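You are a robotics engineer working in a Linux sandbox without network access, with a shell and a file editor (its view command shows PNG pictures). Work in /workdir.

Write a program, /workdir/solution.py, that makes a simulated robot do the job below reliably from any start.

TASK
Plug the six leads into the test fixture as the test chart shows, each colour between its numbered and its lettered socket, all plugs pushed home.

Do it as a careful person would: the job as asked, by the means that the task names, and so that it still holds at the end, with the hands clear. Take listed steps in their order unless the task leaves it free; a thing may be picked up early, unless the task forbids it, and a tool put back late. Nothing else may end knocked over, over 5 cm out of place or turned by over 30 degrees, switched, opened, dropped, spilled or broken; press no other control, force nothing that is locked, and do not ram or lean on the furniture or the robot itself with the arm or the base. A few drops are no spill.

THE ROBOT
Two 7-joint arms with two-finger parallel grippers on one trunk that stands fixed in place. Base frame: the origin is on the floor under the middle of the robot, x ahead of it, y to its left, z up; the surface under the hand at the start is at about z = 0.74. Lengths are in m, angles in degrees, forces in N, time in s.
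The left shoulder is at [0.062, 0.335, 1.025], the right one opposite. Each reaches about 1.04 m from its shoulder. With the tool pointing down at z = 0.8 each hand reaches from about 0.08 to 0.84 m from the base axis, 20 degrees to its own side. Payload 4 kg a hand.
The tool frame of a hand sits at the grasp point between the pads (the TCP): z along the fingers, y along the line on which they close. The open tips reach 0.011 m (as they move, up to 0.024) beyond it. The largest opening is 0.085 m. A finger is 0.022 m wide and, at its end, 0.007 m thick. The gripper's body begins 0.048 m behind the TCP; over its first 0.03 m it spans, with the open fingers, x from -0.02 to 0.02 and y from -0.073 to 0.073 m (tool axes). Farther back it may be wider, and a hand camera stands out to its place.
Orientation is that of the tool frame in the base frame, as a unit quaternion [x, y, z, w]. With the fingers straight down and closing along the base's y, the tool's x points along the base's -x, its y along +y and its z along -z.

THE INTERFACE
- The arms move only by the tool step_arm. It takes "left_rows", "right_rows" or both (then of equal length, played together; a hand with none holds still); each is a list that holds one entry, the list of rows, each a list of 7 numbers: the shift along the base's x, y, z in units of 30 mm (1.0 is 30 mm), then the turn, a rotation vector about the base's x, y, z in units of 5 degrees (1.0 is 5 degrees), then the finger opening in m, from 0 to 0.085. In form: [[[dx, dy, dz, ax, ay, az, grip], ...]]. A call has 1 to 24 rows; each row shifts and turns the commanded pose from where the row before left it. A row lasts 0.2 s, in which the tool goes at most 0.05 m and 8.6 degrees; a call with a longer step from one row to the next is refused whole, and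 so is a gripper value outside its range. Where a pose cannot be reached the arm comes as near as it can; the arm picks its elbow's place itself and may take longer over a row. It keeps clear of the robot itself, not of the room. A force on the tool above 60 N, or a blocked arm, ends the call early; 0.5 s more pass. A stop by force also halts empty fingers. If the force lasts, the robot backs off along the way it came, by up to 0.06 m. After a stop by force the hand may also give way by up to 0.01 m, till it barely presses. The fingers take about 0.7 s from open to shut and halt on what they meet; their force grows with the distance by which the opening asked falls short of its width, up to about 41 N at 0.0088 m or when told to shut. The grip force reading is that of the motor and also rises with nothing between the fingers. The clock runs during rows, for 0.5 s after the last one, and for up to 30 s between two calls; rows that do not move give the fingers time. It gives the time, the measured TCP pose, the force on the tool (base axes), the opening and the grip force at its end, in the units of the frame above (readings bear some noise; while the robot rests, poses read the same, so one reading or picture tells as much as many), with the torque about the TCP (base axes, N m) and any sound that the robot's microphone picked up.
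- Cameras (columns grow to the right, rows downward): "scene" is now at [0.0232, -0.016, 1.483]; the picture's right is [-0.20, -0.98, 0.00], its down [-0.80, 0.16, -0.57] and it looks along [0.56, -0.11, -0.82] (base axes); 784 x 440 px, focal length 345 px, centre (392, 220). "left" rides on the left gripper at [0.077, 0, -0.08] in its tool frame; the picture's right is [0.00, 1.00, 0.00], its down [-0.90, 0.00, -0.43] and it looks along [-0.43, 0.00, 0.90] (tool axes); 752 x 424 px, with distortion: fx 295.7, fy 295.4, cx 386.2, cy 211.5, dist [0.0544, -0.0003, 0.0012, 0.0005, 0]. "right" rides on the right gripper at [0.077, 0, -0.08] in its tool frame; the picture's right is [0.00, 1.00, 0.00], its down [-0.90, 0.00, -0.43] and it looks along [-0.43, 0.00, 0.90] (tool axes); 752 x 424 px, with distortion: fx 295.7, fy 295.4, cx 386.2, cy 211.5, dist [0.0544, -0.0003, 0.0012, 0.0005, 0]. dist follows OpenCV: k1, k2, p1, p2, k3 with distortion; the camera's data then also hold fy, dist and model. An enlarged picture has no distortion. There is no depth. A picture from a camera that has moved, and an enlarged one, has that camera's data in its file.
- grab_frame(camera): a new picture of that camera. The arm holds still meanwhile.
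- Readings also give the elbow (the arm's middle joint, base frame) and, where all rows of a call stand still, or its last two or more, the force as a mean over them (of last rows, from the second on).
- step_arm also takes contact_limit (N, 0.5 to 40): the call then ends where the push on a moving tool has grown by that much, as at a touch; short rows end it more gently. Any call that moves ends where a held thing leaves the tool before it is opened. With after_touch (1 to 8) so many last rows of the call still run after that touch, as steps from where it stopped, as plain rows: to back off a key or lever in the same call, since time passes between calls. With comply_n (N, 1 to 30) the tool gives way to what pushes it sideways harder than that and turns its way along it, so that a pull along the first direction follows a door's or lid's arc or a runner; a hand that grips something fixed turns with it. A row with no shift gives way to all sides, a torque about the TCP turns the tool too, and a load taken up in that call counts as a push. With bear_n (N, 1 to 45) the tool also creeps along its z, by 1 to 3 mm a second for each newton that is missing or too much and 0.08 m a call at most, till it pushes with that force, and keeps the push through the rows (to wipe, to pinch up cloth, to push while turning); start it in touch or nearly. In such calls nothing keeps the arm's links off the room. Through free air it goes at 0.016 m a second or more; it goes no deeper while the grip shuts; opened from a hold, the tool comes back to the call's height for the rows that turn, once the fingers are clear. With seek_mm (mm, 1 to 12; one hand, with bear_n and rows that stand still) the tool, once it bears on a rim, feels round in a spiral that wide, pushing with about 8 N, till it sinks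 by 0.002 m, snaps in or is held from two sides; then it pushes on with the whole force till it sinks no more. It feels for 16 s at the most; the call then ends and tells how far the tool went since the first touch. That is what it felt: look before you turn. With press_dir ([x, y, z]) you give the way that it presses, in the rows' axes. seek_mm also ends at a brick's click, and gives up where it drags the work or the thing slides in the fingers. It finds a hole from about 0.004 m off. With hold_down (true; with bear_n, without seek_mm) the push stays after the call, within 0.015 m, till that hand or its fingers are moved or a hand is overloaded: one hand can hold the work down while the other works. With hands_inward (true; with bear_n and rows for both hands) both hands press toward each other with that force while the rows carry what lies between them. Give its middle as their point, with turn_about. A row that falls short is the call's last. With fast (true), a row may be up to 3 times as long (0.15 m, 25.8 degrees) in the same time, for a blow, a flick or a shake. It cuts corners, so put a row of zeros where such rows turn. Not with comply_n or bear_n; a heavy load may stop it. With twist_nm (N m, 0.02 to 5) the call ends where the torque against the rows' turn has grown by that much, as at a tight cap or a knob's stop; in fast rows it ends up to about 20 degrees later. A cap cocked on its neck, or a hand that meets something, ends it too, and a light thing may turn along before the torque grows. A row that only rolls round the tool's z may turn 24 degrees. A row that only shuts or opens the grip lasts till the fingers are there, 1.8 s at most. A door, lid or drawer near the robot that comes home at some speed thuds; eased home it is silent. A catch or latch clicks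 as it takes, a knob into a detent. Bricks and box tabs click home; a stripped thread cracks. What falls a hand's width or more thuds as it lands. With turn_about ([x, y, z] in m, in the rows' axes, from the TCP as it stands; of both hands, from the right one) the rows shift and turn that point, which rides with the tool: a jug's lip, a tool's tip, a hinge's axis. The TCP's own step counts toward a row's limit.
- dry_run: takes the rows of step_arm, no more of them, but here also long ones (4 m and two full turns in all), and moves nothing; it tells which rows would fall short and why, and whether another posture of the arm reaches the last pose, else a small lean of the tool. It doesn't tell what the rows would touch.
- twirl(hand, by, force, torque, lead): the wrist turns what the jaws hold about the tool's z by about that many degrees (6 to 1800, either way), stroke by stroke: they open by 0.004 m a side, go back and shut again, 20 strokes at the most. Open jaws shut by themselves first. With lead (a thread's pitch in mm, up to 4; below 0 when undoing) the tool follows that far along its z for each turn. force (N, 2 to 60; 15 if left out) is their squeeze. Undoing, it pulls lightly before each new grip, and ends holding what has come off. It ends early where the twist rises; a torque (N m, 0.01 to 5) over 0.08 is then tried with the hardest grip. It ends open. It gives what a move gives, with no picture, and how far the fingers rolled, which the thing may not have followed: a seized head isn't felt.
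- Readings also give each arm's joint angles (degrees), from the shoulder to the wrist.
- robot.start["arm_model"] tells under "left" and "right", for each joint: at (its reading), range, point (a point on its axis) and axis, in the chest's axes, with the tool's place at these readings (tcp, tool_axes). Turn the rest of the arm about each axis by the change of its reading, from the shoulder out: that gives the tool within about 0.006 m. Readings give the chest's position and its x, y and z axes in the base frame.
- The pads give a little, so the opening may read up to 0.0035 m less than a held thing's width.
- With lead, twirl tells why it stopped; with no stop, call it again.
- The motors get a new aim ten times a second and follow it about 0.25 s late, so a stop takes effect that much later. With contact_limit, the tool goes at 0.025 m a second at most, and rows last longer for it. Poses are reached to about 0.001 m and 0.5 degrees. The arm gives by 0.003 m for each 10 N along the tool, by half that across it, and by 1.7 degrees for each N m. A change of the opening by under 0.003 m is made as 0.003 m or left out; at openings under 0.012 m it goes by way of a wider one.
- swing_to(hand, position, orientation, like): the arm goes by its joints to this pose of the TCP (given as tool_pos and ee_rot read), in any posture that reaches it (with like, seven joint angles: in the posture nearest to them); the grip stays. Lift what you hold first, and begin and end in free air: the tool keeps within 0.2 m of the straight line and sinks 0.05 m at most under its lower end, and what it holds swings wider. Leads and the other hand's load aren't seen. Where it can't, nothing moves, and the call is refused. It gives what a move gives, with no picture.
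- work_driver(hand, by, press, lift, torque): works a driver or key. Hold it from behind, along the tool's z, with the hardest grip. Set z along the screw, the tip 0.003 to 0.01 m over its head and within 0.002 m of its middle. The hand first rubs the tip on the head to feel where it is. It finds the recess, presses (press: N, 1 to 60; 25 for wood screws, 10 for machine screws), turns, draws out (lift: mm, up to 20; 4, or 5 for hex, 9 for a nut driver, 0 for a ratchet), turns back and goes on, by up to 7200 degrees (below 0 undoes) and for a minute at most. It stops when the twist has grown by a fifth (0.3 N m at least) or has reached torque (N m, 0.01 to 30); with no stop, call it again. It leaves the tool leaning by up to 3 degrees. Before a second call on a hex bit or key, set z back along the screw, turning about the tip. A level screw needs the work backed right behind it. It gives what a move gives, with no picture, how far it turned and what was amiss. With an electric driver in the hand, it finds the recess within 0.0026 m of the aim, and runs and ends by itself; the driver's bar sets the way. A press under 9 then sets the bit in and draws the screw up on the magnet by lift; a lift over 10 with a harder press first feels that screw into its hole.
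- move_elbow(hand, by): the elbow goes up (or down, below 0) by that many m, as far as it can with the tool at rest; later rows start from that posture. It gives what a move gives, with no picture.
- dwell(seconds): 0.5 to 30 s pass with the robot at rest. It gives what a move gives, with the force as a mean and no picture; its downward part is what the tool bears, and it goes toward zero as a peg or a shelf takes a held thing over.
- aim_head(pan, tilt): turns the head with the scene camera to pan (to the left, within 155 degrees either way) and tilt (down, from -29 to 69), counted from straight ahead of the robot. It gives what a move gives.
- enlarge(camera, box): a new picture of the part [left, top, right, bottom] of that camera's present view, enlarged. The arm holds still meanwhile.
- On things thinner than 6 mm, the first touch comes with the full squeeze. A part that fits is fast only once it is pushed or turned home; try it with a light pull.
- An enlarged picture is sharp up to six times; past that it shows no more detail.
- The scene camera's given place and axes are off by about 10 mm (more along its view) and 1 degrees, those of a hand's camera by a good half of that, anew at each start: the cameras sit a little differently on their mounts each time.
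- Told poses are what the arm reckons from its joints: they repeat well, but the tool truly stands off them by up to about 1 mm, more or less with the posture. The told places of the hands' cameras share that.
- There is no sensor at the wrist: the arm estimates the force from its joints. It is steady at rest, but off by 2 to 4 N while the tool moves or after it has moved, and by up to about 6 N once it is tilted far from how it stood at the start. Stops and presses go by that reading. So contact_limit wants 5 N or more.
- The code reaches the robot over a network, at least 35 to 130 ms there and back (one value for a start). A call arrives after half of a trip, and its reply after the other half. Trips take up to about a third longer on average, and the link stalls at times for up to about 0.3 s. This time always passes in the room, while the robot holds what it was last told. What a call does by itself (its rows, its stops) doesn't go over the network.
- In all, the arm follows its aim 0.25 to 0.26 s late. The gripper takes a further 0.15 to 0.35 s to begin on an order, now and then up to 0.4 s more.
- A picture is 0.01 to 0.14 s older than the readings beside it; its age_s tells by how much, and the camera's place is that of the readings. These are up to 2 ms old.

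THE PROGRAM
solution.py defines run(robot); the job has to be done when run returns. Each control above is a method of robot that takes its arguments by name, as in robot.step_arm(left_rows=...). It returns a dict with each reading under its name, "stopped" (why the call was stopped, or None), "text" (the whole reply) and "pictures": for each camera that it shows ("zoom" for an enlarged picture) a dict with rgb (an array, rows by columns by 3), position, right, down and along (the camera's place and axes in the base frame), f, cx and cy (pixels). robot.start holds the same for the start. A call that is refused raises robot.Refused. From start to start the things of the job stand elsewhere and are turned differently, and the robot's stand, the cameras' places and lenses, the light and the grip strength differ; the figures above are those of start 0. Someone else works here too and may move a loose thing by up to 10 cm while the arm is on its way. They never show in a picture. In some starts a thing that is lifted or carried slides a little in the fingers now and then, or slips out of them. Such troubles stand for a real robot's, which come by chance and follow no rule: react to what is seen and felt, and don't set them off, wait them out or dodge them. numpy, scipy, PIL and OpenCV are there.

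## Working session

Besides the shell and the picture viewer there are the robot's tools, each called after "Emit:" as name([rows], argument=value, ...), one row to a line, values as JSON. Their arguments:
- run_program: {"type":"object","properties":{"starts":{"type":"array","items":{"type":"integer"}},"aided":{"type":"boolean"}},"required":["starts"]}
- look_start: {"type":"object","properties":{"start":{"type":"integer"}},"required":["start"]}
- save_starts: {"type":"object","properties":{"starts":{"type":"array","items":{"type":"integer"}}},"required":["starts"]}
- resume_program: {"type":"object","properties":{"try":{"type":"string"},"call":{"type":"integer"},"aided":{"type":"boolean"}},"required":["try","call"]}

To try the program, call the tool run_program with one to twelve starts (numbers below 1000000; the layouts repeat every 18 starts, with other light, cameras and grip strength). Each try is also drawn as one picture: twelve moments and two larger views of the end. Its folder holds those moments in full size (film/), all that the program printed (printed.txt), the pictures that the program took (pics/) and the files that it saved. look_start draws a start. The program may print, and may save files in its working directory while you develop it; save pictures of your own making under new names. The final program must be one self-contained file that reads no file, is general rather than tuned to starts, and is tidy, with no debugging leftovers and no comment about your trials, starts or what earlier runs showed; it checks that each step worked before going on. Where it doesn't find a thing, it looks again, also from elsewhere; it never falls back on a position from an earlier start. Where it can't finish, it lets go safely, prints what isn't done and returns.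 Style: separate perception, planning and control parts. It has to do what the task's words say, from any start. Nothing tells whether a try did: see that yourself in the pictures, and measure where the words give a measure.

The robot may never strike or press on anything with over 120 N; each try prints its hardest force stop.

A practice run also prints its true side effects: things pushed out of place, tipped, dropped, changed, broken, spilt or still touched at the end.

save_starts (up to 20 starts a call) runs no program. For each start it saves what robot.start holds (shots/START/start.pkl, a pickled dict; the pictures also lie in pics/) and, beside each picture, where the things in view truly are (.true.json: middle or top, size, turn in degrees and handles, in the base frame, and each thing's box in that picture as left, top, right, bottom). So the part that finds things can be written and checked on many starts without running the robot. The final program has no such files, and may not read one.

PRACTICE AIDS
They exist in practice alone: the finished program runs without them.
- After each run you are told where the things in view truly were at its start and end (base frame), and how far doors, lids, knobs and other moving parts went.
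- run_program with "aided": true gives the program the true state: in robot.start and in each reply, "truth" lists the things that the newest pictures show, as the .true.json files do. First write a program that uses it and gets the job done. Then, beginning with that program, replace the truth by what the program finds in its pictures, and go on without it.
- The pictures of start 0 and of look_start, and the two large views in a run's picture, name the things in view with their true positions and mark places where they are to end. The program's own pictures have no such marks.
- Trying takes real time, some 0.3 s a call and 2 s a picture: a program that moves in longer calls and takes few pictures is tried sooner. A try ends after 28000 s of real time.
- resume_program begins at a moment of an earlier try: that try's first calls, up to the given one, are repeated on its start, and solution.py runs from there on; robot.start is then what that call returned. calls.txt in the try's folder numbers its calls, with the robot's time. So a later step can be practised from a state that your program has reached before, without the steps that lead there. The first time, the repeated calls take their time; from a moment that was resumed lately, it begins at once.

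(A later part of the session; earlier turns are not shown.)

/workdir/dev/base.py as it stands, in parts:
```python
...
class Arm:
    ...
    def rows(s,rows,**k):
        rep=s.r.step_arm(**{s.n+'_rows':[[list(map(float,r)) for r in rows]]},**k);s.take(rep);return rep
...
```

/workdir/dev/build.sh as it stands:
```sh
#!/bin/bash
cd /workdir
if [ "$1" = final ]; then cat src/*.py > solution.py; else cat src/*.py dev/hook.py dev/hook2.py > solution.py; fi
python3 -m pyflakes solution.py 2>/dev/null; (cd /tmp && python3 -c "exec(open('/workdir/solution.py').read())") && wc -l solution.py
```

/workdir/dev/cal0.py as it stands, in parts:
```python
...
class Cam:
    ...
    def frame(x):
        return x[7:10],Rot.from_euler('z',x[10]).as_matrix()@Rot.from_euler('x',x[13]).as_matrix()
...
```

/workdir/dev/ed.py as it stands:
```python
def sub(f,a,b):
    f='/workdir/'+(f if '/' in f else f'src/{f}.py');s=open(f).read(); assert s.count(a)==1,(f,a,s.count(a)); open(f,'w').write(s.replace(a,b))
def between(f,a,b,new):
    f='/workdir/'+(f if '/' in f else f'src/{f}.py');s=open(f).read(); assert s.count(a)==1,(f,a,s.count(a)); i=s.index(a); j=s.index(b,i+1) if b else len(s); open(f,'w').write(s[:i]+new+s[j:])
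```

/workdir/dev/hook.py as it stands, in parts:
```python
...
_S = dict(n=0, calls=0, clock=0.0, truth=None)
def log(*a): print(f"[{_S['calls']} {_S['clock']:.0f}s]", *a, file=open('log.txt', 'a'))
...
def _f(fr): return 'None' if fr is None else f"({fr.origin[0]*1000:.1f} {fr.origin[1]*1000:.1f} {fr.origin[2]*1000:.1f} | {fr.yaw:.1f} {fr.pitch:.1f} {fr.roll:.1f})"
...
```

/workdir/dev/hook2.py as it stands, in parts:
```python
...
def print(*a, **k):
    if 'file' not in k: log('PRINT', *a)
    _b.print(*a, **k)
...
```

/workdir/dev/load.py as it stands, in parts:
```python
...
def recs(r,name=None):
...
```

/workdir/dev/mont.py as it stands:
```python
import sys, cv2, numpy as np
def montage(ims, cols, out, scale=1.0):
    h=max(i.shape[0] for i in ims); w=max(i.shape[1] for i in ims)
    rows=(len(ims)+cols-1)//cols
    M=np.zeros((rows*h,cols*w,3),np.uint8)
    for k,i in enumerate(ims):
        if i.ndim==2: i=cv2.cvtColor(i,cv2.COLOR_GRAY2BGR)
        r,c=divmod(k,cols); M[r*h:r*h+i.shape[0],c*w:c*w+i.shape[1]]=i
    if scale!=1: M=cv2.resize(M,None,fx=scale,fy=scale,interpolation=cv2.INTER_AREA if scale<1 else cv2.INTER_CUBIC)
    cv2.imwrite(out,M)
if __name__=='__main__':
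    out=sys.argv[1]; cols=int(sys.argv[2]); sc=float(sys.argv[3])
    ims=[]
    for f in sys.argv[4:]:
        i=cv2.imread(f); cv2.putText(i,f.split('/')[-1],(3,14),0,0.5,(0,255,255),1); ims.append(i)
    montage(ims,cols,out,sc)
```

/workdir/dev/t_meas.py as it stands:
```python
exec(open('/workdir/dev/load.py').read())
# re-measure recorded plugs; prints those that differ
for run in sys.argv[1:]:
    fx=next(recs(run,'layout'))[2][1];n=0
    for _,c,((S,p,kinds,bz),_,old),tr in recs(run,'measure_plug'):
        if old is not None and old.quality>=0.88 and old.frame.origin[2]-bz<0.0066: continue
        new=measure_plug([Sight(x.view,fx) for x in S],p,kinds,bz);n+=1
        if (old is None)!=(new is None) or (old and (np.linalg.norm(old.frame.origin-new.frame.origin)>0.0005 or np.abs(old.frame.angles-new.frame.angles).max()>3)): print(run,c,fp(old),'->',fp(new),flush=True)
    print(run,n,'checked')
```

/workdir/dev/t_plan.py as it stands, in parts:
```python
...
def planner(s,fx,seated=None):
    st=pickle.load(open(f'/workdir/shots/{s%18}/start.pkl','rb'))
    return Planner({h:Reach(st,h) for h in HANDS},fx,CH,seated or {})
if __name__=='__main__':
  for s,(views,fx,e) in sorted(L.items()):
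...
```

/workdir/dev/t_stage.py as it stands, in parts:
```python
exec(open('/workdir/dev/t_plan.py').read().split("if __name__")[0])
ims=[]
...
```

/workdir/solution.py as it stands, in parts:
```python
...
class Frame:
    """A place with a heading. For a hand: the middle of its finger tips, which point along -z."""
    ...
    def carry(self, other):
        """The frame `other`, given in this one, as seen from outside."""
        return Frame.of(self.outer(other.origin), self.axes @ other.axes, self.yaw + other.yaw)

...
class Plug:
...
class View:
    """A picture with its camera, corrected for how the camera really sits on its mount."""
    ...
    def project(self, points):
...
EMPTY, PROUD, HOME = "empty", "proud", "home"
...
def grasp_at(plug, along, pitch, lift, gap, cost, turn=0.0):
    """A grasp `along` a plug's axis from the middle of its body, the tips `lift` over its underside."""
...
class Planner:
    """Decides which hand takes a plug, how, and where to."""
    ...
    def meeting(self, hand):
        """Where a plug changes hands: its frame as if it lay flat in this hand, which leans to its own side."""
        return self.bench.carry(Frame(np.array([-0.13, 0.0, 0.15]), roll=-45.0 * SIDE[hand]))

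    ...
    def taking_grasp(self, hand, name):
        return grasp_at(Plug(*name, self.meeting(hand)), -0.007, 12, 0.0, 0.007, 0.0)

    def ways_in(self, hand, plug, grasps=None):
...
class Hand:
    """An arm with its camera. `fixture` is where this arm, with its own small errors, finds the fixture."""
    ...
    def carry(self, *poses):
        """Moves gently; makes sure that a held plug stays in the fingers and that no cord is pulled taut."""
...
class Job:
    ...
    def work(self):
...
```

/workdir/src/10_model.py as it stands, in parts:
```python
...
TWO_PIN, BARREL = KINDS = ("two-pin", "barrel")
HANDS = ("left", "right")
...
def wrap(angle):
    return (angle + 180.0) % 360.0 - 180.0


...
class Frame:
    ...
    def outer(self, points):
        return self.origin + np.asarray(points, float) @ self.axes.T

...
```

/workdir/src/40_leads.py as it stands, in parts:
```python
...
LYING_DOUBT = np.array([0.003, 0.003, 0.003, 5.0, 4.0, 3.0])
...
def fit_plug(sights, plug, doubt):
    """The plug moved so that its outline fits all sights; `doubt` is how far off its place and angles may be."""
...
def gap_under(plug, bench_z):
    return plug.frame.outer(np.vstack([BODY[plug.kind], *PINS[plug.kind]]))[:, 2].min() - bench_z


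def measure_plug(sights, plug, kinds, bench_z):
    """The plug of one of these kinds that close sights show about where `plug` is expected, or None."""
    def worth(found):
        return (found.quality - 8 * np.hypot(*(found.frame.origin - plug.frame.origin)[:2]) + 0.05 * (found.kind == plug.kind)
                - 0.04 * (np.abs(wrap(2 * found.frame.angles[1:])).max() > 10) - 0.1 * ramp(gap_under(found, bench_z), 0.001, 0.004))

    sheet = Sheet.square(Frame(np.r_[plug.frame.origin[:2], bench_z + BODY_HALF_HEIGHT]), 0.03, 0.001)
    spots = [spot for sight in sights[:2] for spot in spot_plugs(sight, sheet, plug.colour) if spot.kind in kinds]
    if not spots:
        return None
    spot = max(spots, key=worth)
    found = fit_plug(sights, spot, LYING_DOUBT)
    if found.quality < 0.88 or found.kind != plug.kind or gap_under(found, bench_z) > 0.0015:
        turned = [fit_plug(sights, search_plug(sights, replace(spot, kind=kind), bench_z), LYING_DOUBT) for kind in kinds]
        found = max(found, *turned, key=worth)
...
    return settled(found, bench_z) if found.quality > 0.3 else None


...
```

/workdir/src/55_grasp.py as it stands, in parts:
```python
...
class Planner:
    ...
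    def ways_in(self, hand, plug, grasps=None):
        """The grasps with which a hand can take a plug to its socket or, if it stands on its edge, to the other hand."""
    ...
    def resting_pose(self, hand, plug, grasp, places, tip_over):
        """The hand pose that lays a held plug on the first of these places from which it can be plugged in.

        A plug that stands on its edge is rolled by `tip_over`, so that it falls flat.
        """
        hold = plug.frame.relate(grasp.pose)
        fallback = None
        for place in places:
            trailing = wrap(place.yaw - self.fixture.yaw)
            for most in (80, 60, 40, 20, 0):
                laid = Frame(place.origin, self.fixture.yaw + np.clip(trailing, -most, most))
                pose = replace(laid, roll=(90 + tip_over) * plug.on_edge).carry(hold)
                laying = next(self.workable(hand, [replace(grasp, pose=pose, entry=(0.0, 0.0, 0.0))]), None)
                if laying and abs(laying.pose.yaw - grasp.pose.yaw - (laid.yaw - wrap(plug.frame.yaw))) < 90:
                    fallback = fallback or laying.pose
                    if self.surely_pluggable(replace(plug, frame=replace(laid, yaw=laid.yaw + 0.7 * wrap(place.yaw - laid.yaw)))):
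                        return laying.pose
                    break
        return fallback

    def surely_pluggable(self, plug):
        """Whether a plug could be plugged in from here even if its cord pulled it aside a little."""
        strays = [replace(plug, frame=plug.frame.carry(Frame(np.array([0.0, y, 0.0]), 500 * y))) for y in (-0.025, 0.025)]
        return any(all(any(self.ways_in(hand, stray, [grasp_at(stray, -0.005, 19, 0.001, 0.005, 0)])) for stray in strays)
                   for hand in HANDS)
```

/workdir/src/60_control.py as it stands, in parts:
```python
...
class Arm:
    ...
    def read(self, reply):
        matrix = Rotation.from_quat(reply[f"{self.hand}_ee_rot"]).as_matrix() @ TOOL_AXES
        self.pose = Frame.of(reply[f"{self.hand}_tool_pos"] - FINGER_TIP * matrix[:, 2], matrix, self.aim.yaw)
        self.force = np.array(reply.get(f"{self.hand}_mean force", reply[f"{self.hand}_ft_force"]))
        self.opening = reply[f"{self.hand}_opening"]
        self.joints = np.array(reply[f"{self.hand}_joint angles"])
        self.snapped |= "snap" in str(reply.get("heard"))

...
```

View /workdir/dev/a.png

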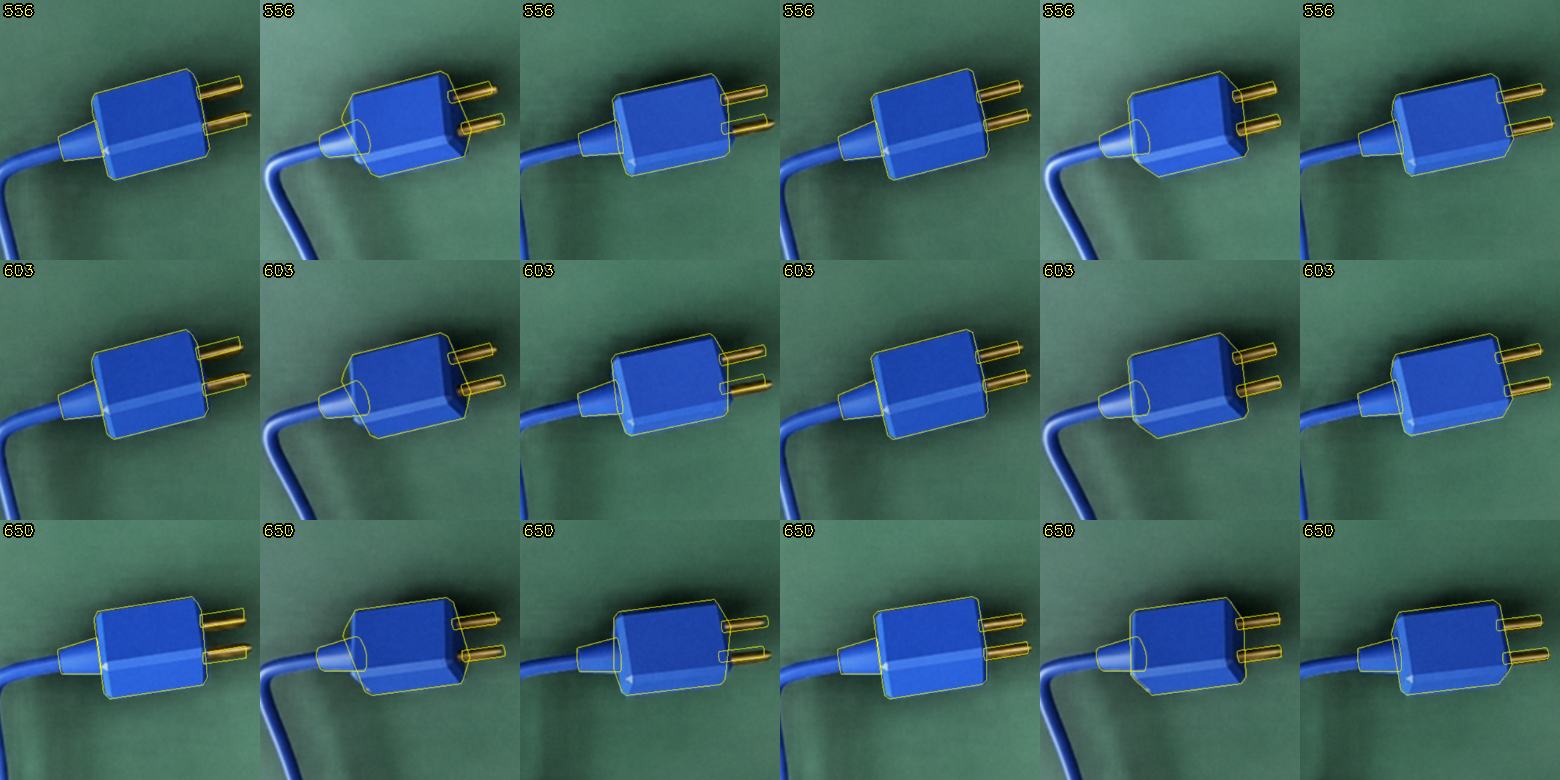

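```bash
cd /workdir; grep -n "rolled" src/40_leads.py; python3 - <<'E'
exec(open('/workdir/dev/ed.py').read())
s=open('/workdir/src/40_leads.py').read()
if 'rolled = [' not in s:
    sub('40_leads','''        found = max(found, *turned, key=worth)
    return settled''','''        found = max(found, *turned, key=worth)
    if found.kind == TWO_PIN and gap_under(found, bench_z) > 0.0015:  # resting on a long edge, it has much the same outline
        rolled = [replace(found, frame=replace(found.frame, roll=roll)) for roll in (-50.0, 50.0)]
        found = max(found, *(fit_plug(sights, guess, LYING_DOUBT) for guess in rolled), key=worth)
    return settled''')
E
time python3 dev/t_meas.py 016_start7 016_start5 016_start11 016_start1
```

```text
016_start7 556 blue two-pin (405.0 -76.8 750.6 | 113.6 -0.0 0.0) q0.96 -> blue two-pin (405.0 -76.8 750.5 | 113.6 -0.0 -48.7) q0.96
016_start7 579 blue two-pin (405.1 -76.2 750.7 | 113.0 -0.0 0.0) q0.95 -> blue two-pin (405.0 -76.3 750.5 | 113.0 -0.0 -49.0) q0.96
016_start7 603 blue two-pin (405.2 -76.1 750.5 | 112.9 -0.0 0.0) q0.96 -> blue two-pin (405.2 -76.2 750.5 | 112.9 -0.0 -48.9) q0.96
016_start7 627 blue two-pin (406.7 -70.5 751.2 | 110.4 0.0 0.0) q0.96 -> blue two-pin (406.7 -70.5 750.5 | 110.4 0.0 -49.5) q0.96
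016_start7 650 blue two-pin (408.8 -66.2 751.4 | 107.6 -0.0 0.0) q0.96 -> blue two-pin (408.9 -66.2 750.4 | 107.2 -0.0 -48.5) q0.96
016_start7 673 blue two-pin (410.9 -63.2 751.2 | 105.1 -0.0 0.0) q0.96 -> blue two-pin (410.9 -63.3 750.5 | 104.6 -0.0 -50.0) q0.96
016_start7 697 blue two-pin (412.7 -60.1 751.0 | 103.0 -0.0 0.0) q0.96 -> blue two-pin (412.8 -60.1 750.4 | 102.3 -0.0 -47.1) q0.96
016_start7 720 blue two-pin (414.9 -58.0 750.6 | 101.3 -0.0 0.0) q0.96 -> blue two-pin (414.9 -58.0 750.5 | 101.2 -0.0 -50.1) q0.96
016_start7 743 blue two-pin (415.5 -58.1 750.9 | 101.1 -0.0 0.0) q0.96 -> blue two-pin (415.5 -58.2 750.5 | 100.9 -0.0 -50.4) q0.96
016_start7 767 blue two-pin (418.0 -54.6 750.9 | 98.4 -0.0 0.0) q0.96 -> blue two-pin (418.0 -54.7 750.5 | 98.4 -0.0 -50.6) q0.96
016_start7 791 blue two-pin (421.1 -49.6 751.3 | 95.4 -0.0 0.0) q0.96 -> blue two-pin (421.2 -49.6 750.5 | 94.7 -0.5 -47.7) q0.96
016_start7 16 checked
016_start5 15 checked
016_start11 2 checked
016_start1 3 checked
real	2m4.091s
user	2m26.819s
sys	0m3.731s
```

```bash
cd /workdir; grep -n "calibrate\|read_chart" runs/016_start7/log.txt | cut -c1-220; awk -F'[][ ]' '$2>=535 && $2<=566' runs/016_start7/log.txt | cut -c1-200; sed -n 540,552p runs/016_start7/calls.txt | cut -c1-160; cat src/20_camera.py | sed -n 1,75p
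```

```text
1:[7 9s] calibrate mount [-0.1 -0.6 -1.9  2.  -3.5  2.9] (720.9 -12.0 789.7 | 0.2 0.0 0.0) err 0.18 n 1 (1.3s)
2:[28 30s] calibrate mount [ -4.8   8.    1.6  -1.4 -15.4   6.7] (725.5 -10.6 790.0 | -0.0 0.0 0.0) err 0.33 n 7 (3.8s)
3:[51 56s] calibrate mount [  1.7  -4.7 -19.1   0.3  -1.8   3.8] (724.2 -9.9 789.9 | -0.1 0.0 0.0) err 0.21 n 7 (4.0s)
4:[56 65s] read_chart yellow1 yellowA blue2 blueC white3 whiteB red4 redE black5 blackF orange6 orangeD (0.3s)
5:[59 66s] calibrate mount [-1.2 -1.6  0.8  4.3 -4.3  6.1] (724.8 -10.3 789.9 | -0.1 0.0 0.0) err 0.14 n 1 (1.1s)
[535 962s] fit_plug 1 blue barrel (584.7 -140.1 827.9 | -0.2 -11.4 0.5) q0.83 moved (-0.4 -0.1 1.0 | -0.1 0.8 0.0) (0.1s)
[538 971s]    step_arm heard: snap
[541 974s] plug_in -15.1,-0.3,-0.7/-0N -4.7,-0.1,-0.2/9N -0.6,-0.2,-0.0/9N*snap -0.5,-0.2,-0.2/1N -0.6,-0.2,-0.2/0N -0.4,0.1,1.1/0N
[547 979s] __init__ blut(-318,-67,112,q0.9)
[547 979s] __init__ ORDER bT 0.0
[547 979s] ===== plain blue two-pin (406.8 -76.9 746.4 | 112.5 0.0 0.0) q0.94
[556 992s] fit_plug 3 blue two-pin (405.0 -76.8 750.6 | 113.6 -0.8 3.1) q0.96 moved (-0.5 1.0 4.1 | 1.1 -0.8 3.1) (0.1s)
[556 992s] measure_plug blue two-pin (405.0 -76.8 750.6 | 113.6 -0.0 0.0) q0.96 (3.4s)
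[556 992s] inspect left
[556 992s] way_out [  6. -14.   5.] stay=False
[560 1001s] grasp (-5.0 -0.0 -3.2 | 0.0 12.0 0.0) open 29 yaw 114 snag 0 entry [0. 0. 0.]
[561 1001s] fit_plug 1 blue two-pin (406.2 -76.9 750.8 | 112.7 -0.0 0.0) q0.85 moved (-0.6 -1.0 0.2 | -0.9 -0.0 0.0) (0.2s)
[564 1006s] PRINT blue two-pin plug: the fingers shut to 21.8 mm
540 972.4 s step_arm
541 973.8 s step_arm
542 975.4 s step_arm
543 978.3 s step_arm
544 979.1 s swing_to
545 979.2 s enlarge
546 979.5 s enlarge
547 979.7 s enlarge
548 986.5 s step_arm
549 987.3 s step_arm
550 987.3 s enlarge
551 988.6 s step_arm
552 989.4 s step_arm

# ======================================================================================
# Perception: pictures
# ======================================================================================

class View:
    """A picture with its camera, corrected for how the camera really sits on its mount."""

    def __init__(self, picture, mount=np.zeros(6), balance=np.ones(3)):
        told = Rotation.from_matrix(np.array([picture[k] for k in ("right", "down", "along")]).T)
        self.picture, self.balance = picture, balance
        self.centre = picture["position"] + told.apply(mount[:3])
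        self.axes = (told * Rotation.from_rotvec(mount[3:])).as_matrix()
        self.focal = np.array([picture["f"], picture.get("fy", picture["f"])])
        self.middle = np.array([picture["cx"], picture["cy"]]) - 0.5
        self.size = np.array(picture["rgb"].shape[1::-1])

    @property
    def rgb(self):
        return np.float32(np.minimum(self.picture["rgb"] * self.balance, 255 * self.balance.min()))

    def project(self, points):
        local = (np.asarray(points, float) - self.centre) @ self.axes
        x, y = (local[..., i] / np.maximum(local[..., 2], 1e-3) for i in (0, 1))
        if "dist" in self.picture:
            k1, k2, p1, p2, k3 = self.picture["dist"]
            r2 = np.minimum(x * x + y * y, 4.0)
            gain = 1 + r2 * (k1 + r2 * (k2 + r2 * k3))
            x, y = (x * gain + 2 * p1 * x * y + p2 * (r2 + 2 * x * x),
                    y * gain + 2 * p2 * x * y + p1 * (r2 + 2 * y * y))
        return np.stack([x, y], -1) * self.focal + self.middle

    def shows(self, pixels):
        return np.all((pixels >= 0) & (pixels <= self.size - 1), axis=-1)

    def scale_at(self, point):
        """Pixels per m."""
        return self.focal[0] / np.linalg.norm(point - self.centre)

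    def cast(self, points, z):
        """Where the lines of sight through these points meet the level z."""
        sight = np.asarray(points) - self.centre
        return self.centre + sight * (z - self.centre[2]) / np.minimum(sight[..., 2:], -1e-3)

    def ground(self, z):
        """What each pixel of an enlarged picture shows of the level z."""
        columns, rows = np.meshgrid(*map(np.arange, self.size))
        slopes = (np.dstack([columns, rows]) - self.middle) / self.focal
        return self.cast(self.centre + self.axes[:, 2] + slopes @ self.axes[:, :2].T, z)


class Sheet:
    """A grid on a frame's xy plane, drawn with x upward and y to the left."""

    def __init__(self, frame, x_range, y_range, step):
        self.frame, self.step = frame, step
        self.corner = np.array([y_range[1], x_range[1]])
        self.shape = tuple(int(round((high - low) / step)) + 1 for low, high in (x_range, y_range))

    @classmethod
    def square(cls, frame, half, step):
        return cls(frame, (-half, half), (-half, half), step)

    def point(self, cells):
        """The place of (column, row)."""
        y, x = np.moveaxis(self.corner - np.asarray(cells) * self.step, -1, 0)
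        return self.frame.outer(np.stack([x, y, np.zeros_like(x)], -1))

    def cell(self, points):
        return (self.corner - self.frame.inner(points)[..., 1::-1]) / self.step

    def points(self):
        return self.point(np.stack(np.meshgrid(np.arange(self.shape[1]), np.arange(self.shape[0])), -1))

    def paint(self, view):
```

```bash
cd /workdir; cat > dev/x_resume.py <<'E'
# usage: x_resume.py RUN CALL  -> solution.py that resumes the job at that call (a call just after a park)
exec(open('/workdir/dev/load.py').read())
import base64
run,call=sys.argv[1],int(sys.argv[2])
start=pickle.load(open(f'/workdir/shots/{int(run.split("start")[1])%18}/start.pkl','rb'))
cal=[r[2][2] for r in recs(run,'calibrate')]
cams={}
for n,c,o,_ in recs(run,'measure_plug,layout'):
    v=(o[0][0][0] if n=='measure_plug' else o[0][0]).view
    f=os.path.basename(v.picture['file'])
    if n=='layout':
        cams['scene']=v.balance
        if c<=call+6: lay=o
    else:
        k=min(('left',1),('right',2),key=lambda h:np.linalg.norm(View(v.picture,cal[h[1]][0]).centre-v.centre))[0];cams[k]=v.balance
chart=next(recs(run,'read_chart'))[2][2]
D=dict(arm_model=start['arm_model'],cal=[(m,f.origin,f.yaw) for m,f,e in cal],bal=cams,chart=chart,edge=lay[2],wanted=lay[3])
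code=''.join(open(f).read() for f in sorted(glob.glob('/workdir/src/*.py')))+f'''
import base64 as _b64, pickle as _pk
_D=_pk.loads(_b64.b64decode({base64.b64encode(pickle.dumps(D))!r}))
def run(robot):
    pics={{n:robot.grab_frame(camera=n)["pictures"][n] for n in ("scene","left","right")}}
    robot.start=dict(robot.dwell(seconds=0.5),arm_model=_D["arm_model"],pictures=pics)
    job=Job(robot)
    for i,n in ((1,"left"),(2,"right")):
        h=job.hands[n];m,o,y=_D["cal"][i];h.camera.mount=m;h.fixture=Frame(o,y);h.camera.balance=_D["bal"][n]
    m,o,y=_D["cal"][3];job.head.mount=m;job.fixture=Frame(o,y);job.head.balance=_D["bal"]["scene"];job.mat_edge=_D["edge"]
    job.seated.update({{n:HOME for n in _D["chart"] if n not in _D["wanted"]}})
    job.planner=Planner({{n:h.reach for n,h in job.hands.items()}},job.fixture,_D["chart"],job.seated)
    job.check_sockets=lambda:None
    globals()["MOST_TURNS"]={sys.argv[3] if len(sys.argv)>3 else 3}
    {sys.argv[4] if len(sys.argv)>4 else "job.work()"}
'''+open('/workdir/dev/hook.py').read()+open('/workdir/dev/hook2.py').read()+(open(sys.argv[5]).read() if len(sys.argv)>5 else '')
open('/workdir/solution.py','w').write(code)
E
cat > dev/x_extra.py <<'E'
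_g = Hand.grip
def _grip(s, grasp):
    def snap():
        r = s.arm.robot
        v = View(r.grab_frame(camera="scene")["pictures"]["scene"]); c = v.project(s.arm.pose.origin)
        r.enlarge(camera="scene", box=[int(c[0]-70), int(c[1]-40), int(c[0]+70), int(c[1]+40)])
        r.grab_frame(camera="left"); r.grab_frame(camera="right")
        log('SNAP', _S['n'], _f(s.arm.pose), s.arm.force, s.arm.opening)
    if abs(grasp.pose.roll) > 35: snap()
    try: return _g(s, grasp)
    finally:
        log('gripped', s.name, _f(s.arm.pose), s.arm.force, s.arm.opening)
        if abs(grasp.pose.roll) > 35: snap()
Hand.grip = _grip
E
python3 dev/x_resume.py 016_start7 544 2 "job.work()" dev/x_extra.py && python3 -c "exec(open('/workdir/solution.py').read())"
```

```text
(no output)
```

Emit:
resume_program(try="016_start7", call=544, aided=true)

```text
start 7: the program ran to its end; ended at 1148 s after 84 calls; force stops 0; side effects: none; picture: runs/018_start7/film.png
truly, at the start (base frame, m): red test lead middle [0.456, 0.296, 0.743]; red two-pin plug middle [0.611, 0.29, 0.746], turned -104.0 degrees; red barrel plug middle [0.596, 0.231, 0.746], turned -104.0 degrees; white test lead middle [0.493, 0.118, 0.743]; white two-pin plug middle [0.633, 0.188, 0.746], turned -76.0 degrees; white barrel plug middle [0.647, 0.131, 0.746], turned -76.0 degrees; orange test lead middle [0.519, 0.093, 0.745]; orange two-pin plug middle [0.684, 0.075, 0.746], turned -103.0 degrees; orange barrel plug middle [0.643, 0.023, 0.746], turned -100.0 degrees; yellow test lead middle [0.525, -0.092, 0.743]; yellow two-pin plug middle [0.667, -0.046, 0.746], turned -74.0 degrees; yellow barrel plug middle [0.683, -0.103, 0.746], turned -74.0 degrees; black test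 lead middle [0.427, -0.102, 0.742]; black two-pin plug middle [0.58, -0.073, 0.746], turned -90.0 degrees; black barrel plug middle [0.579, -0.133, 0.746], turned -90.0 degrees; blue test lead middle [0.528, -0.246, 0.743]
truly, at the end (base frame, m): red test lead middle [0.592, -0.054, 0.765]; red two-pin plug middle [0.714, 0.12, 0.79], turned -90.0 degrees; red barrel plug middle [0.713, -0.23, 0.79], turned -91.0 degrees; white test lead middle [0.581, 0.049, 0.76]; white two-pin plug middle [0.714, 0.165, 0.79], turned -90.0 degrees; orange test lead middle [0.574, -0.065, 0.758]; orange two-pin plug middle [0.714, 0.03, 0.79], turned -90.0 degrees; yellow test lead middle [0.59, 0.085, 0.759]; yellow two-pin plug middle [0.714, 0.255, 0.79], turned -90.0 degrees; black test lead middle [0.596, -0.097, 0.761]; black two-pin plug middle [0.714, 0.075, 0.79], turned -90.0 degrees; black barrel plug middle [0.712, -0.274, 0.79], turned -92.0 degrees; blue test lead middle [0.511, -0.134, 0.765]; blue two-pin plug middle [0.406, -0.051, 0.751], turned -135.0 degrees
blue two-pin plug: the fingers shut to 15.6 mm
```

```bash
cd /workdir; cat runs/018_start7/log.txt | cut -c1-260; ls runs/018_start7/pics | grep png | tr '\n' ' '
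```

```text
[6 980s] __init__ blut(-318,-67,112,q0.9)
[6 980s] __init__ ORDER bT 0.0
[6 980s] ===== plain blue two-pin (406.8 -76.9 746.4 | 112.5 0.0 0.0) q0.94
[15 991s] fit_plug 3 blue two-pin (405.3 -76.6 750.8 | 113.4 -0.1 2.2) q0.93 moved (-0.9 -0.2 4.3 | 0.9 -0.1 2.2) TRUE d[ 2.3 -2.6 -0.2] yaw 114 tilt 90 (0.1s)
[15 991s] fit_plug 3 blue two-pin (405.2 -76.7 751.2 | 113.7 -0.4 -41.0) q0.97 moved (0.0 -0.4 0.3 | 0.1 -1.0 -3.8) TRUE d[ 2.2 -2.7  0.2] yaw 114 tilt 90 (0.1s)
[15 991s] measure_plug blue two-pin (405.2 -76.7 750.2 | 113.7 -0.0 -41.0) q0.97 (2.0s)
[15 991s] inspect left
[27 1013s] fit_plug 3 blue two-pin (403.5 -76.0 750.4 | 113.1 -1.9 5.4) q0.92 moved (0.9 0.4 4.0 | 0.6 -1.9 5.4) TRUE d[ 0.5 -2.  -0.6] yaw 114 tilt 90 (0.1s)
[27 1013s] fit_plug 3 blue two-pin (403.4 -76.0 751.1 | 113.4 1.7 -38.9) q0.95 moved (-0.1 0.6 -0.2 | 0.8 -1.1 -4.4) TRUE d[ 0.4 -2.   0.1] yaw 114 tilt 90 (0.1s)
[27 1013s] measure_plug blue two-pin (403.4 -76.0 750.0 | 113.4 0.0 -38.9) q0.95 (2.1s)
[27 1013s] inspect right
[27 1013s] way_out [  6. -14.   5.] stay=False
[31 1020s] grasp (15.3 -1.5 0.8 | -171.0 4.4 -64.2) open 30 yaw -62 snag 5 entry [0. 0. 0.]
[32 1020s] fit_plug 1 blue two-pin (403.9 -75.7 751.2 | 113.6 -0.0 -38.9) q0.77 moved (0.1 -1.3 0.5 | 0.2 0.1 -0.0) TRUE d[ 0.9 -1.7  0.2] yaw 114 tilt 90 (0.1s)
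[34 1024s] gripped right (398.6 -61.6 752.0 | -62.2 9.2 -25.1) [1.88 1.19 2.49] 0.0129
[34 1024s] took (14.5 -0.0 -4.6 | 180.0 10.2 90.0) 12.9
[37 1028s] cord_on - (0.0s)
[44 1052s] gripped left (586.5 -8.8 884.0 | -5.8 11.3 25.2) [-2.29 -0.64 -0.21] 0.0331
[47 1060s] hand_over raised Setback('the fingers shut to 15.6 mm')
[48 1063s] resting_pose (532.2 160.7 756.7 | -173.2 7.5 -42.5)
[52 1075s] PRINT blue two-pin plug: the fingers shut to 15.6 mm
[57 1090s] __init__ blut(-213,178,52,q0.9)
[57 1090s] __init__ ORDER bT 1.4
[57 1090s] ===== plain blue two-pin (512.1 168.0 746.4 | 52.5 0.0 0.0) q0.90
[66 1102s] fit_plug 3 blue two-pin (508.9 166.9 751.2 | 55.3 1.4 1.4) q0.86 moved (-0.8 0.9 4.7 | 2.8 1.4 1.4) TRUE d[-0.1 -2.1  0.2] yaw 54 tilt 90 (0.1s)
[66 1102s] fit_plug 3 blue two-pin (509.0 166.6 750.4 | 54.6 -1.1 -56.9) q0.96 moved (0.2 0.3 -0.1 | 0.6 -0.8 -2.9) TRUE d[-0.  -2.4 -0.6] yaw 54 tilt 90 (0.1s)
[66 1102s] measure_plug blue two-pin (509.0 166.6 750.7 | 54.6 -0.0 -56.9) q0.96 (2.3s)
[66 1102s] inspect left
[66 1102s] way_out [-11. -11.   5.] stay=False
[70 1110s] grasp (-3.0 2.1 -0.3 | 0.0 -0.0 81.9) open 26 yaw 55 snag 0 entry [0. 0. 0.]
[71 1110s] fit_plug 1 blue two-pin (509.4 165.9 751.2 | 54.0 0.0 -56.9) q0.94 moved (-0.3 -0.8 -0.4 | -0.4 -0.6 -0.0) TRUE d[ 0.4 -3.1  0.2] yaw 54 tilt 90 (0.1s)
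[73 1113s] gripped left (506.4 164.3 749.3 | 54.4 -0.1 25.0) [ 0.88 -0.37  0.56] 0.0133
[73 1113s] took (3.4 -0.0 1.7 | 0.0 0.0 90.0) 13.3
[76 1118s] cord_on - (0.0s)
[77 1119s] resting_pose (407.4 -69.6 753.7 | 59.9 -0.0 -42.0)
[84 1148s] real 376
594_scene.png 595_left.png 596_right.png 598_zoom.png 599_zoom.png 602_zoom.png 605_zoom.png 608_zoom.png 614_zoom.png 617_zoom.png 620_zoom.png 625_zoom.png 630_zoom.png 650_zoom.png 651_zoom.png 655_zoom.png 658_zoom.png 661_zoom.png 666_zoom.png 671_zoom.png 
```

View /workdir/runs/018_start7/film.png

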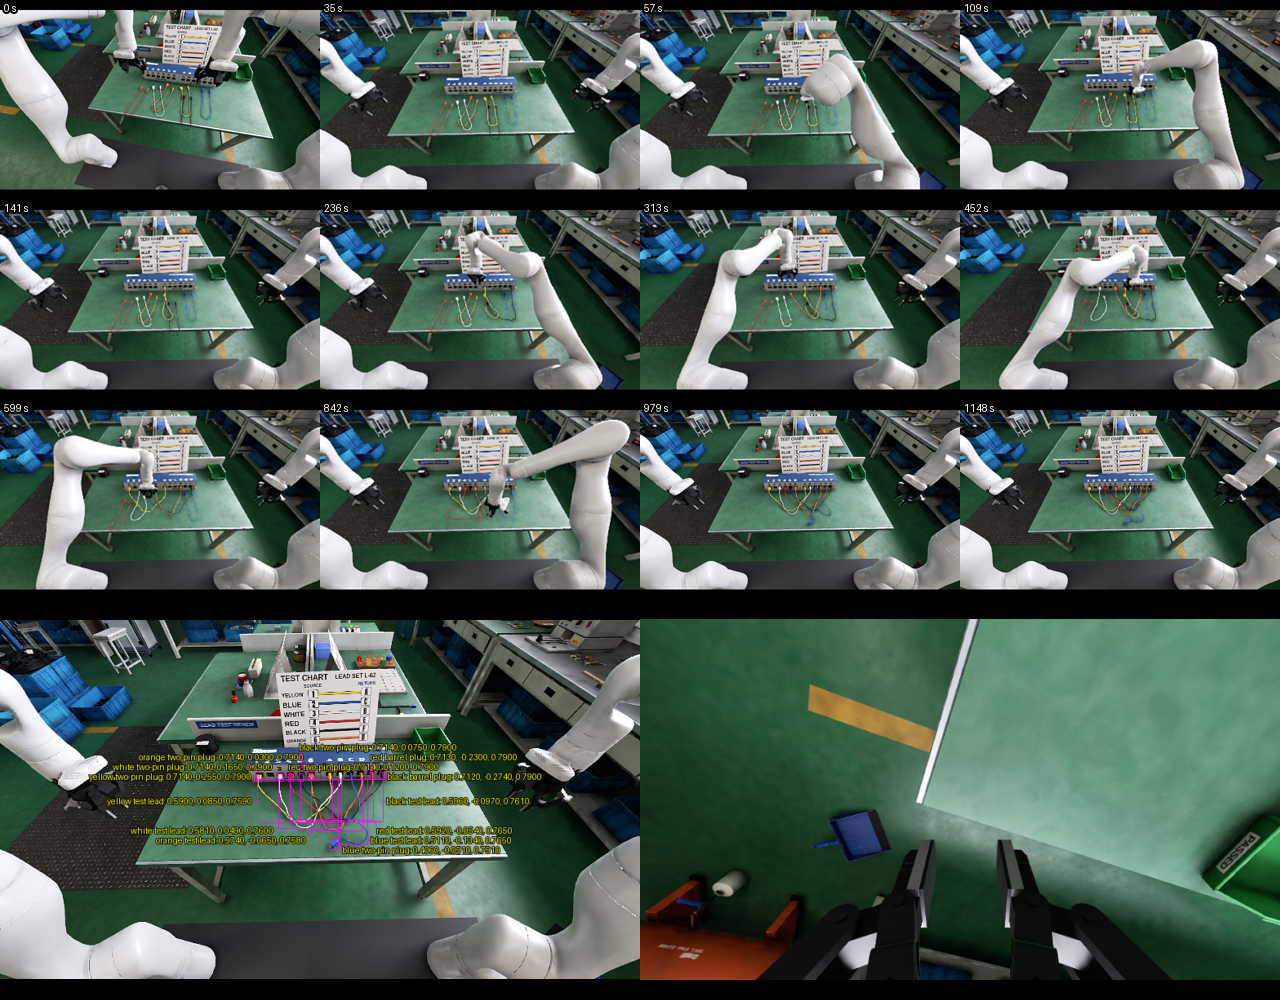

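```bash
cd /workdir; python3 - <<'E'
exec(open('/workdir/dev/ed.py').read())
sub('55_grasp','''        return grasp_at(Plug(*name, self.meeting(hand)), -0.007, 12, 0.0, 0.007, 0.0)
''','''        grasp = grasp_at(Plug(*name, Frame(np.zeros(3))), -0.007, 12, 0.0, 0.007, 0.0)
        return replace(grasp, pose=self.meeting(hand).carry(grasp.pose))
''')
E
python3 dev/x_resume.py 016_start7 544 1 "job.work()" dev/x_extra.py && python3 -c "exec(open('/workdir/solution.py').read())"
```

```text
(no output)
```

Emit:
resume_program(try="016_start7", call=544, aided=true)

```text
start 7: the program ran to its end; ended at 1101 s after 74 calls; force stops 0; side effects: none; picture: runs/019_start7/film.png
truly, at the start (base frame, m): red test lead middle [0.456, 0.296, 0.743]; red two-pin plug middle [0.611, 0.29, 0.746], turned -104.0 degrees; red barrel plug middle [0.596, 0.231, 0.746], turned -104.0 degrees; white test lead middle [0.493, 0.118, 0.743]; white two-pin plug middle [0.633, 0.188, 0.746], turned -76.0 degrees; white barrel plug middle [0.647, 0.131, 0.746], turned -76.0 degrees; orange test lead middle [0.519, 0.093, 0.745]; orange two-pin plug middle [0.684, 0.075, 0.746], turned -103.0 degrees; orange barrel plug middle [0.643, 0.023, 0.746], turned -100.0 degrees; yellow test lead middle [0.525, -0.092, 0.743]; yellow two-pin plug middle [0.667, -0.046, 0.746], turned -74.0 degrees; yellow barrel plug middle [0.683, -0.103, 0.746], turned -74.0 degrees; black test lead middle [0.427, -0.102, 0.742]; black two-pin plug middle [0.58, -0.073, 0.746], turned -90.0 degrees; black barrel plug middle [0.579, -0.133, 0.746], turned -90.0 degrees; blue test lead middle [0.528, -0.246, 0.743]
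truly, at the end (base frame, m): red test lead middle [0.595, -0.05, 0.764]; red two-pin plug middle [0.714, 0.12, 0.79], turned -90.0 degrees; red barrel plug middle [0.713, -0.23, 0.79], turned -91.0 degrees; white test lead middle [0.582, 0.049, 0.758]; white two-pin plug middle [0.714, 0.165, 0.79], turned -90.0 degrees; orange test lead middle [0.575, -0.063, 0.758]; orange two-pin plug middle [0.714, 0.03, 0.79], turned -90.0 degrees; orange barrel plug middle [0.712, -0.185, 0.789], turned -91.0 degrees; yellow test lead middle [0.59, 0.085, 0.759]; yellow two-pin plug middle [0.714, 0.255, 0.79], turned -90.0 degrees; black test lead middle [0.603, -0.09, 0.764]; black two-pin plug middle [0.714, 0.075, 0.79], turned -90.0 degrees; black barrel plug middle [0.712, -0.274, 0.79], turned -92.0 degrees; blue test lead middle [0.609, 0.004, 0.769]; blue two-pin plug middle [0.714, 0.21, 0.79], turned -90.0 degrees; blue barrel plug middle [0.713, -0.14, 0.79], turned -90.0 degrees
```

```bash
cd /workdir; tail -n +13 runs/019_start7/log.txt | cut -c1-260; cd runs/019_start7/pics; F=$(ls *.png | tail -n 9 | grep -v scene); echo $F; python3 /workdir/dev/mont.py /workdir/dev/a.png 3 0.65 $F; cd /workdir; grep -n "" runs/019_start7/calls.txt | sed -n 580,606p | tr '\n' ' '
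```

```text
[31 1021s] grasp (15.4 -1.7 0.9 | -171.2 4.7 -62.3) open 31 yaw -62 snag 5 entry [0. 0. 0.]
[32 1021s] fit_plug 1 blue two-pin (403.4 -77.9 748.2 | 113.6 -0.0 -37.0) q0.72 moved (-1.7 1.7 -0.8 | 0.3 0.2 -0.0) TRUE d[ 0.4 -3.9 -2.8] yaw 114 tilt 90 (0.1s)
[34 1024s] gripped right (398.6 -61.2 753.3 | -62.7 9.5 -25.4) [2.09 0.97 2.49] 0.0133
[34 1024s] took (14.8 -0.0 -4.3 | -180.0 9.8 90.0) 13.3
[37 1028s] cord_on - (0.0s)
[46 1048s] SNAP 17 (587.9 -13.1 886.1 | 8.7 8.2 -45.2) [ 0.3  0.5 -0.1] 0.0339
[47 1050s] gripped left (587.9 -13.1 886.2 | 8.5 8.3 -45.5) [ 1.05 -0.12  0.18] 0.0195
[51 1050s] SNAP 21 (587.9 -13.1 886.2 | 8.5 8.3 -45.5) [ 1.05 -0.12  0.18] 0.0195
[55 1059s] hand_over left (7.9 -0.0 3.4 | 0.0 -12.0 0.0) 19.5
[57 1068s] fit_plug 1 blue two-pin (589.0 210.1 826.7 | -0.1 -12.3 0.2) q0.81 moved (0.6 -0.8 -0.4 | -0.1 -0.3 0.0) (0.1s)
[66 1083s]    step_arm heard: snap
[71 1090s] plug_in -18.2,1.1,-1.8/-2N -9.3,-0.3,0.2/13N -6.9,-0.4,-0.0/14N -5.6,-0.2,0.1/18N -4.8,-0.5,0.1/22N -4.6,-0.3,-0.5/1N -4.7,-0.2,-0.2/14N -4.8,-0.3,0.2/22N -0.5,-0.1,-0.2/20N*snap -0.4,-0.1,-0.5/-1N -0.5,-0.2,-0.4/-1N -0.5,-0.2,-0.4/-1N -0.5,-0.2,-0.
[74 1101s] real 287
639_zoom.png 640_left.png 641_right.png 644_zoom.png 645_left.png 646_right.png 652_zoom.png
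580:580 1028.4 s step_arm 581:581 1028.5 s enlarge 582:582 1037.4 s step_arm 583:583 1038.3 s step_arm 584:584 1039.8 s step_arm 585:585 1044.0 s step_arm 586:586 1048.5 s step_arm 587:587 1048.6 s grab_frame 588:588 1048.7 s enlarge 589:589 1048.7 s grab_frame 590:590 1048.8 s grab_frame 591:591 1050.2 s step_arm 592:592 1050.2 s grab_frame 593:593 1050.3 s enlarge 594:594 1050.4 s grab_frame 595:595 1050.4 s grab_frame 596:596 1051.8 s step_arm 597:597 1053.6 s step_arm 598:598 1057.8 s step_arm 599:599 1059.3 s swing_to 600:600 1068.5 s step_arm 601:601 1068.6 s enlarge 602:602 1074.9 s step_arm 603:603 1076.6 s step_arm 604:604 1077.4 s step_arm 605:605 1078.3 s step_arm 606:606 1079.1 s step_arm 
```

View /workdir/dev/a.png

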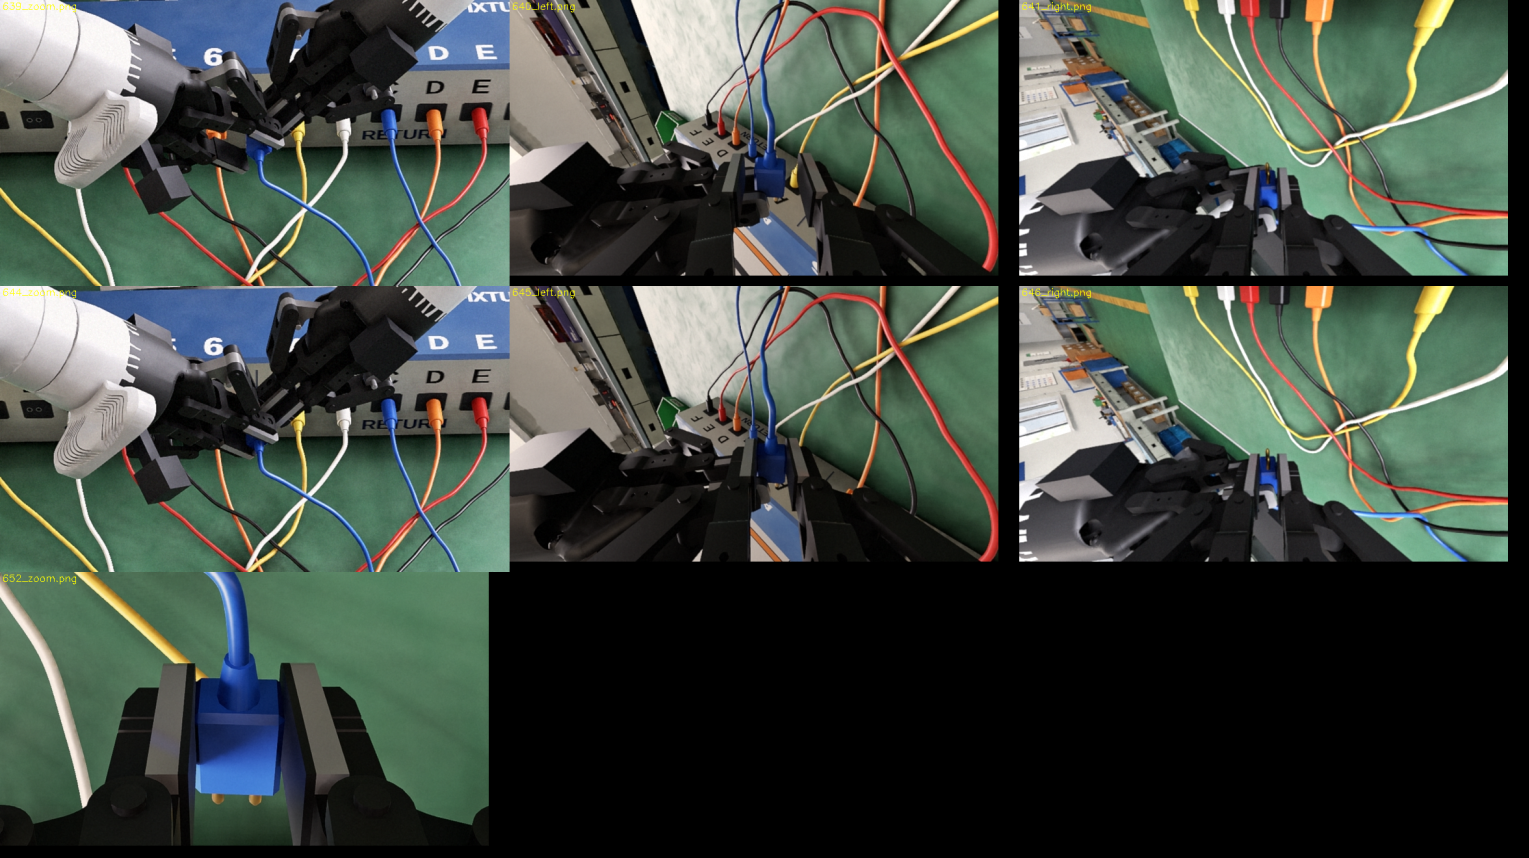

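```bash
cd /workdir; python3 - <<'E'
exec(open('/workdir/dev/ed.py').read())
sub('55_grasp','''                    if self.surely_pluggable(replace(plug, frame=replace(laid, yaw=laid.yaw + 0.7 * wrap(place.yaw - laid.yaw)))):
''','''                    yaw = laid.yaw + 0.7 * wrap(place.yaw - laid.yaw)
                    if all(self.surely_pluggable(replace(plug, frame=replace(laid, yaw=yaw, roll=roll)))
                           for roll in {0.0, 90.0 * plug.on_edge}):
''')
sub('55_grasp','''        A plug that stands on its edge is rolled by `tip_over`, so that it falls flat.
''','''        A plug that stands on its edge is rolled by `tip_over`, so that it falls flat unless its cord twists it back.
''')
between('55_grasp','''        strays = [replace(plug, frame=plug.frame.carry''',None,'''        def pluggable(hand, stray):
            return any(self.ways_in(hand, stray, None if stray.on_edge else [grasp_at(stray, -0.005, 19, 0.001, 0.005, 0)]))

        level = replace(plug.frame, roll=0.0)
        strays = [replace(plug, frame=level.carry(Frame(np.array([0.0, y, 0.0]), 500 * y, 0.0, plug.frame.roll))) for y in (-0.025, 0.025)]
        return any(all(pluggable(hand, stray) for stray in strays) for hand in HANDS)
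''')
E
cat dev/t_plan.py | head -20; cat > /tmp/t.py <<'E'
src=open('/workdir/dev/t_plan.py').read()
exec(src[:src.index('if __name__')] if 'if __name__' in src else src.split('\nfor ')[0])
import time
for fx in [Frame(np.array([.725,-.11,.79])),Frame(np.array([.575,.09,.79])),Frame(np.array([.725,.09,.79]))]:
    P=planner(7,fx,{})
    for col in ('blue','red','orange'):
        t=time.time();rows=[]
        for x in (-0.1,-0.2,-0.3):
            rows.append(''.join('.12#'[sum(k*P.surely_pluggable(Plug(col,TWO_PIN,Frame(P.bench.outer([x,y,.0065]),40.,0,r))) for k,r in((1,0.),(2,90.)))] for y in np.arange(.4,-.41,-.05)))
        print(fx.origin,col,' | '.join(rows),round(time.time()-t,1))
E
python3 /tmp/t.py
```

```text
exec(open('/workdir/dev/load.py').read())
L=pickle.load(open('/workdir/dev/init.pkl','rb'));P=pickle.load(open('/workdir/dev/initp.pkl','rb'))
CH={(c,k):s for c,ss in {'yellow':'1A','blue':'2C','white':'3B','red':'4E','black':'5F','orange':'6D'}.items() for k,s in zip(KINDS,ss)}
def nm(n): return ('k' if n[0]=='black' else n[0][0])+n[1][0].upper()
def planner(s,fx,seated=None):
    st=pickle.load(open(f'/workdir/shots/{s%18}/start.pkl','rb'))
    return Planner({h:Reach(st,h) for h in HANDS},fx,CH,seated or {})
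if __name__=='__main__':
  for s,(views,fx,e) in sorted(L.items()):
    pl=planner(s,fx);t0=time.time();o=Order(pl,type('L',(),dict(plugs=P[s],bend=lambda s,p,o:p.frame.outer([-.275,0,0])))());loose=o.loose;out=[]
    while loose:
        n=min(loose,key=lambda n:o.trouble(n,loose))
        leads={c:tuple((c,k) for k in KINDS if (c,k) in loose) for c in COLOURS};e_=KINDS.index(n[1])
        d=min([least_gap(o.places[n],o.course(c,l)[1-e_] if c==n[0] else o.course(c,l)) for c,l in leads.items() if len(l)<2]+[1])
        ov=sum(least_gap(o.course(n[0],leads[n[0]])[e_],o.course(c,l))<.008 for c,l in leads.items() if len(l)<2 and c!=n[0])
        ok=any(any(pl.ways_in(h,P[s][n])) for h in HANDS)
        out.append(nm(n)+'^'*ov+(f'({d*1000:.0f})' if d<0.03 else '')+'!'*(not ok));loose=loose-{n}
    print(s,f'{o.remainder(o.loose):.1f}',*out,f'{time.time()-t0:.1f}s')
[ 0.725 -0.11   0.79 ] blue #11111111........ | ##########2222222 | ###########222222 0.9
[ 0.725 -0.11   0.79 ] red #11111111........ | ##########2222222 | ###########222222 0.9
[ 0.725 -0.11   0.79 ] orange #11111111........ | ##########2222222 | ###########222222 1.0
[0.575 0.09  0.79 ] blue 111111111111111.. | ......##########2 | .....2222222222.. 0.9
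[0.575 0.09  0.79 ] red #11111111111111.. | 22##############2 | 22...222222222222 0.8
[0.575 0.09  0.79 ] orange #11111111111111.. | 22##############2 | 22...222222222222 0.8
[0.725 0.09  0.79 ] blue 1111111111111.... | 11111111######222 | ....111########22 0.8
[0.725 0.09  0.79 ] red 1111111111111.... | 11111111######222 | ....111########22 0.7
[0.725 0.09  0.79 ] orange #111111111111.... | ##############222 | 2222###########22 1.2
```

```bash
cd /workdir; dev/build.sh; rm -rf dev/src_v5; cp -r src dev/src_v5; df -h /workdir | tail -1; du -sh runs
```

```text
2115 solution.py
/dev/vda        252G  6.0G   76G   8% /
4.3G	runs
```

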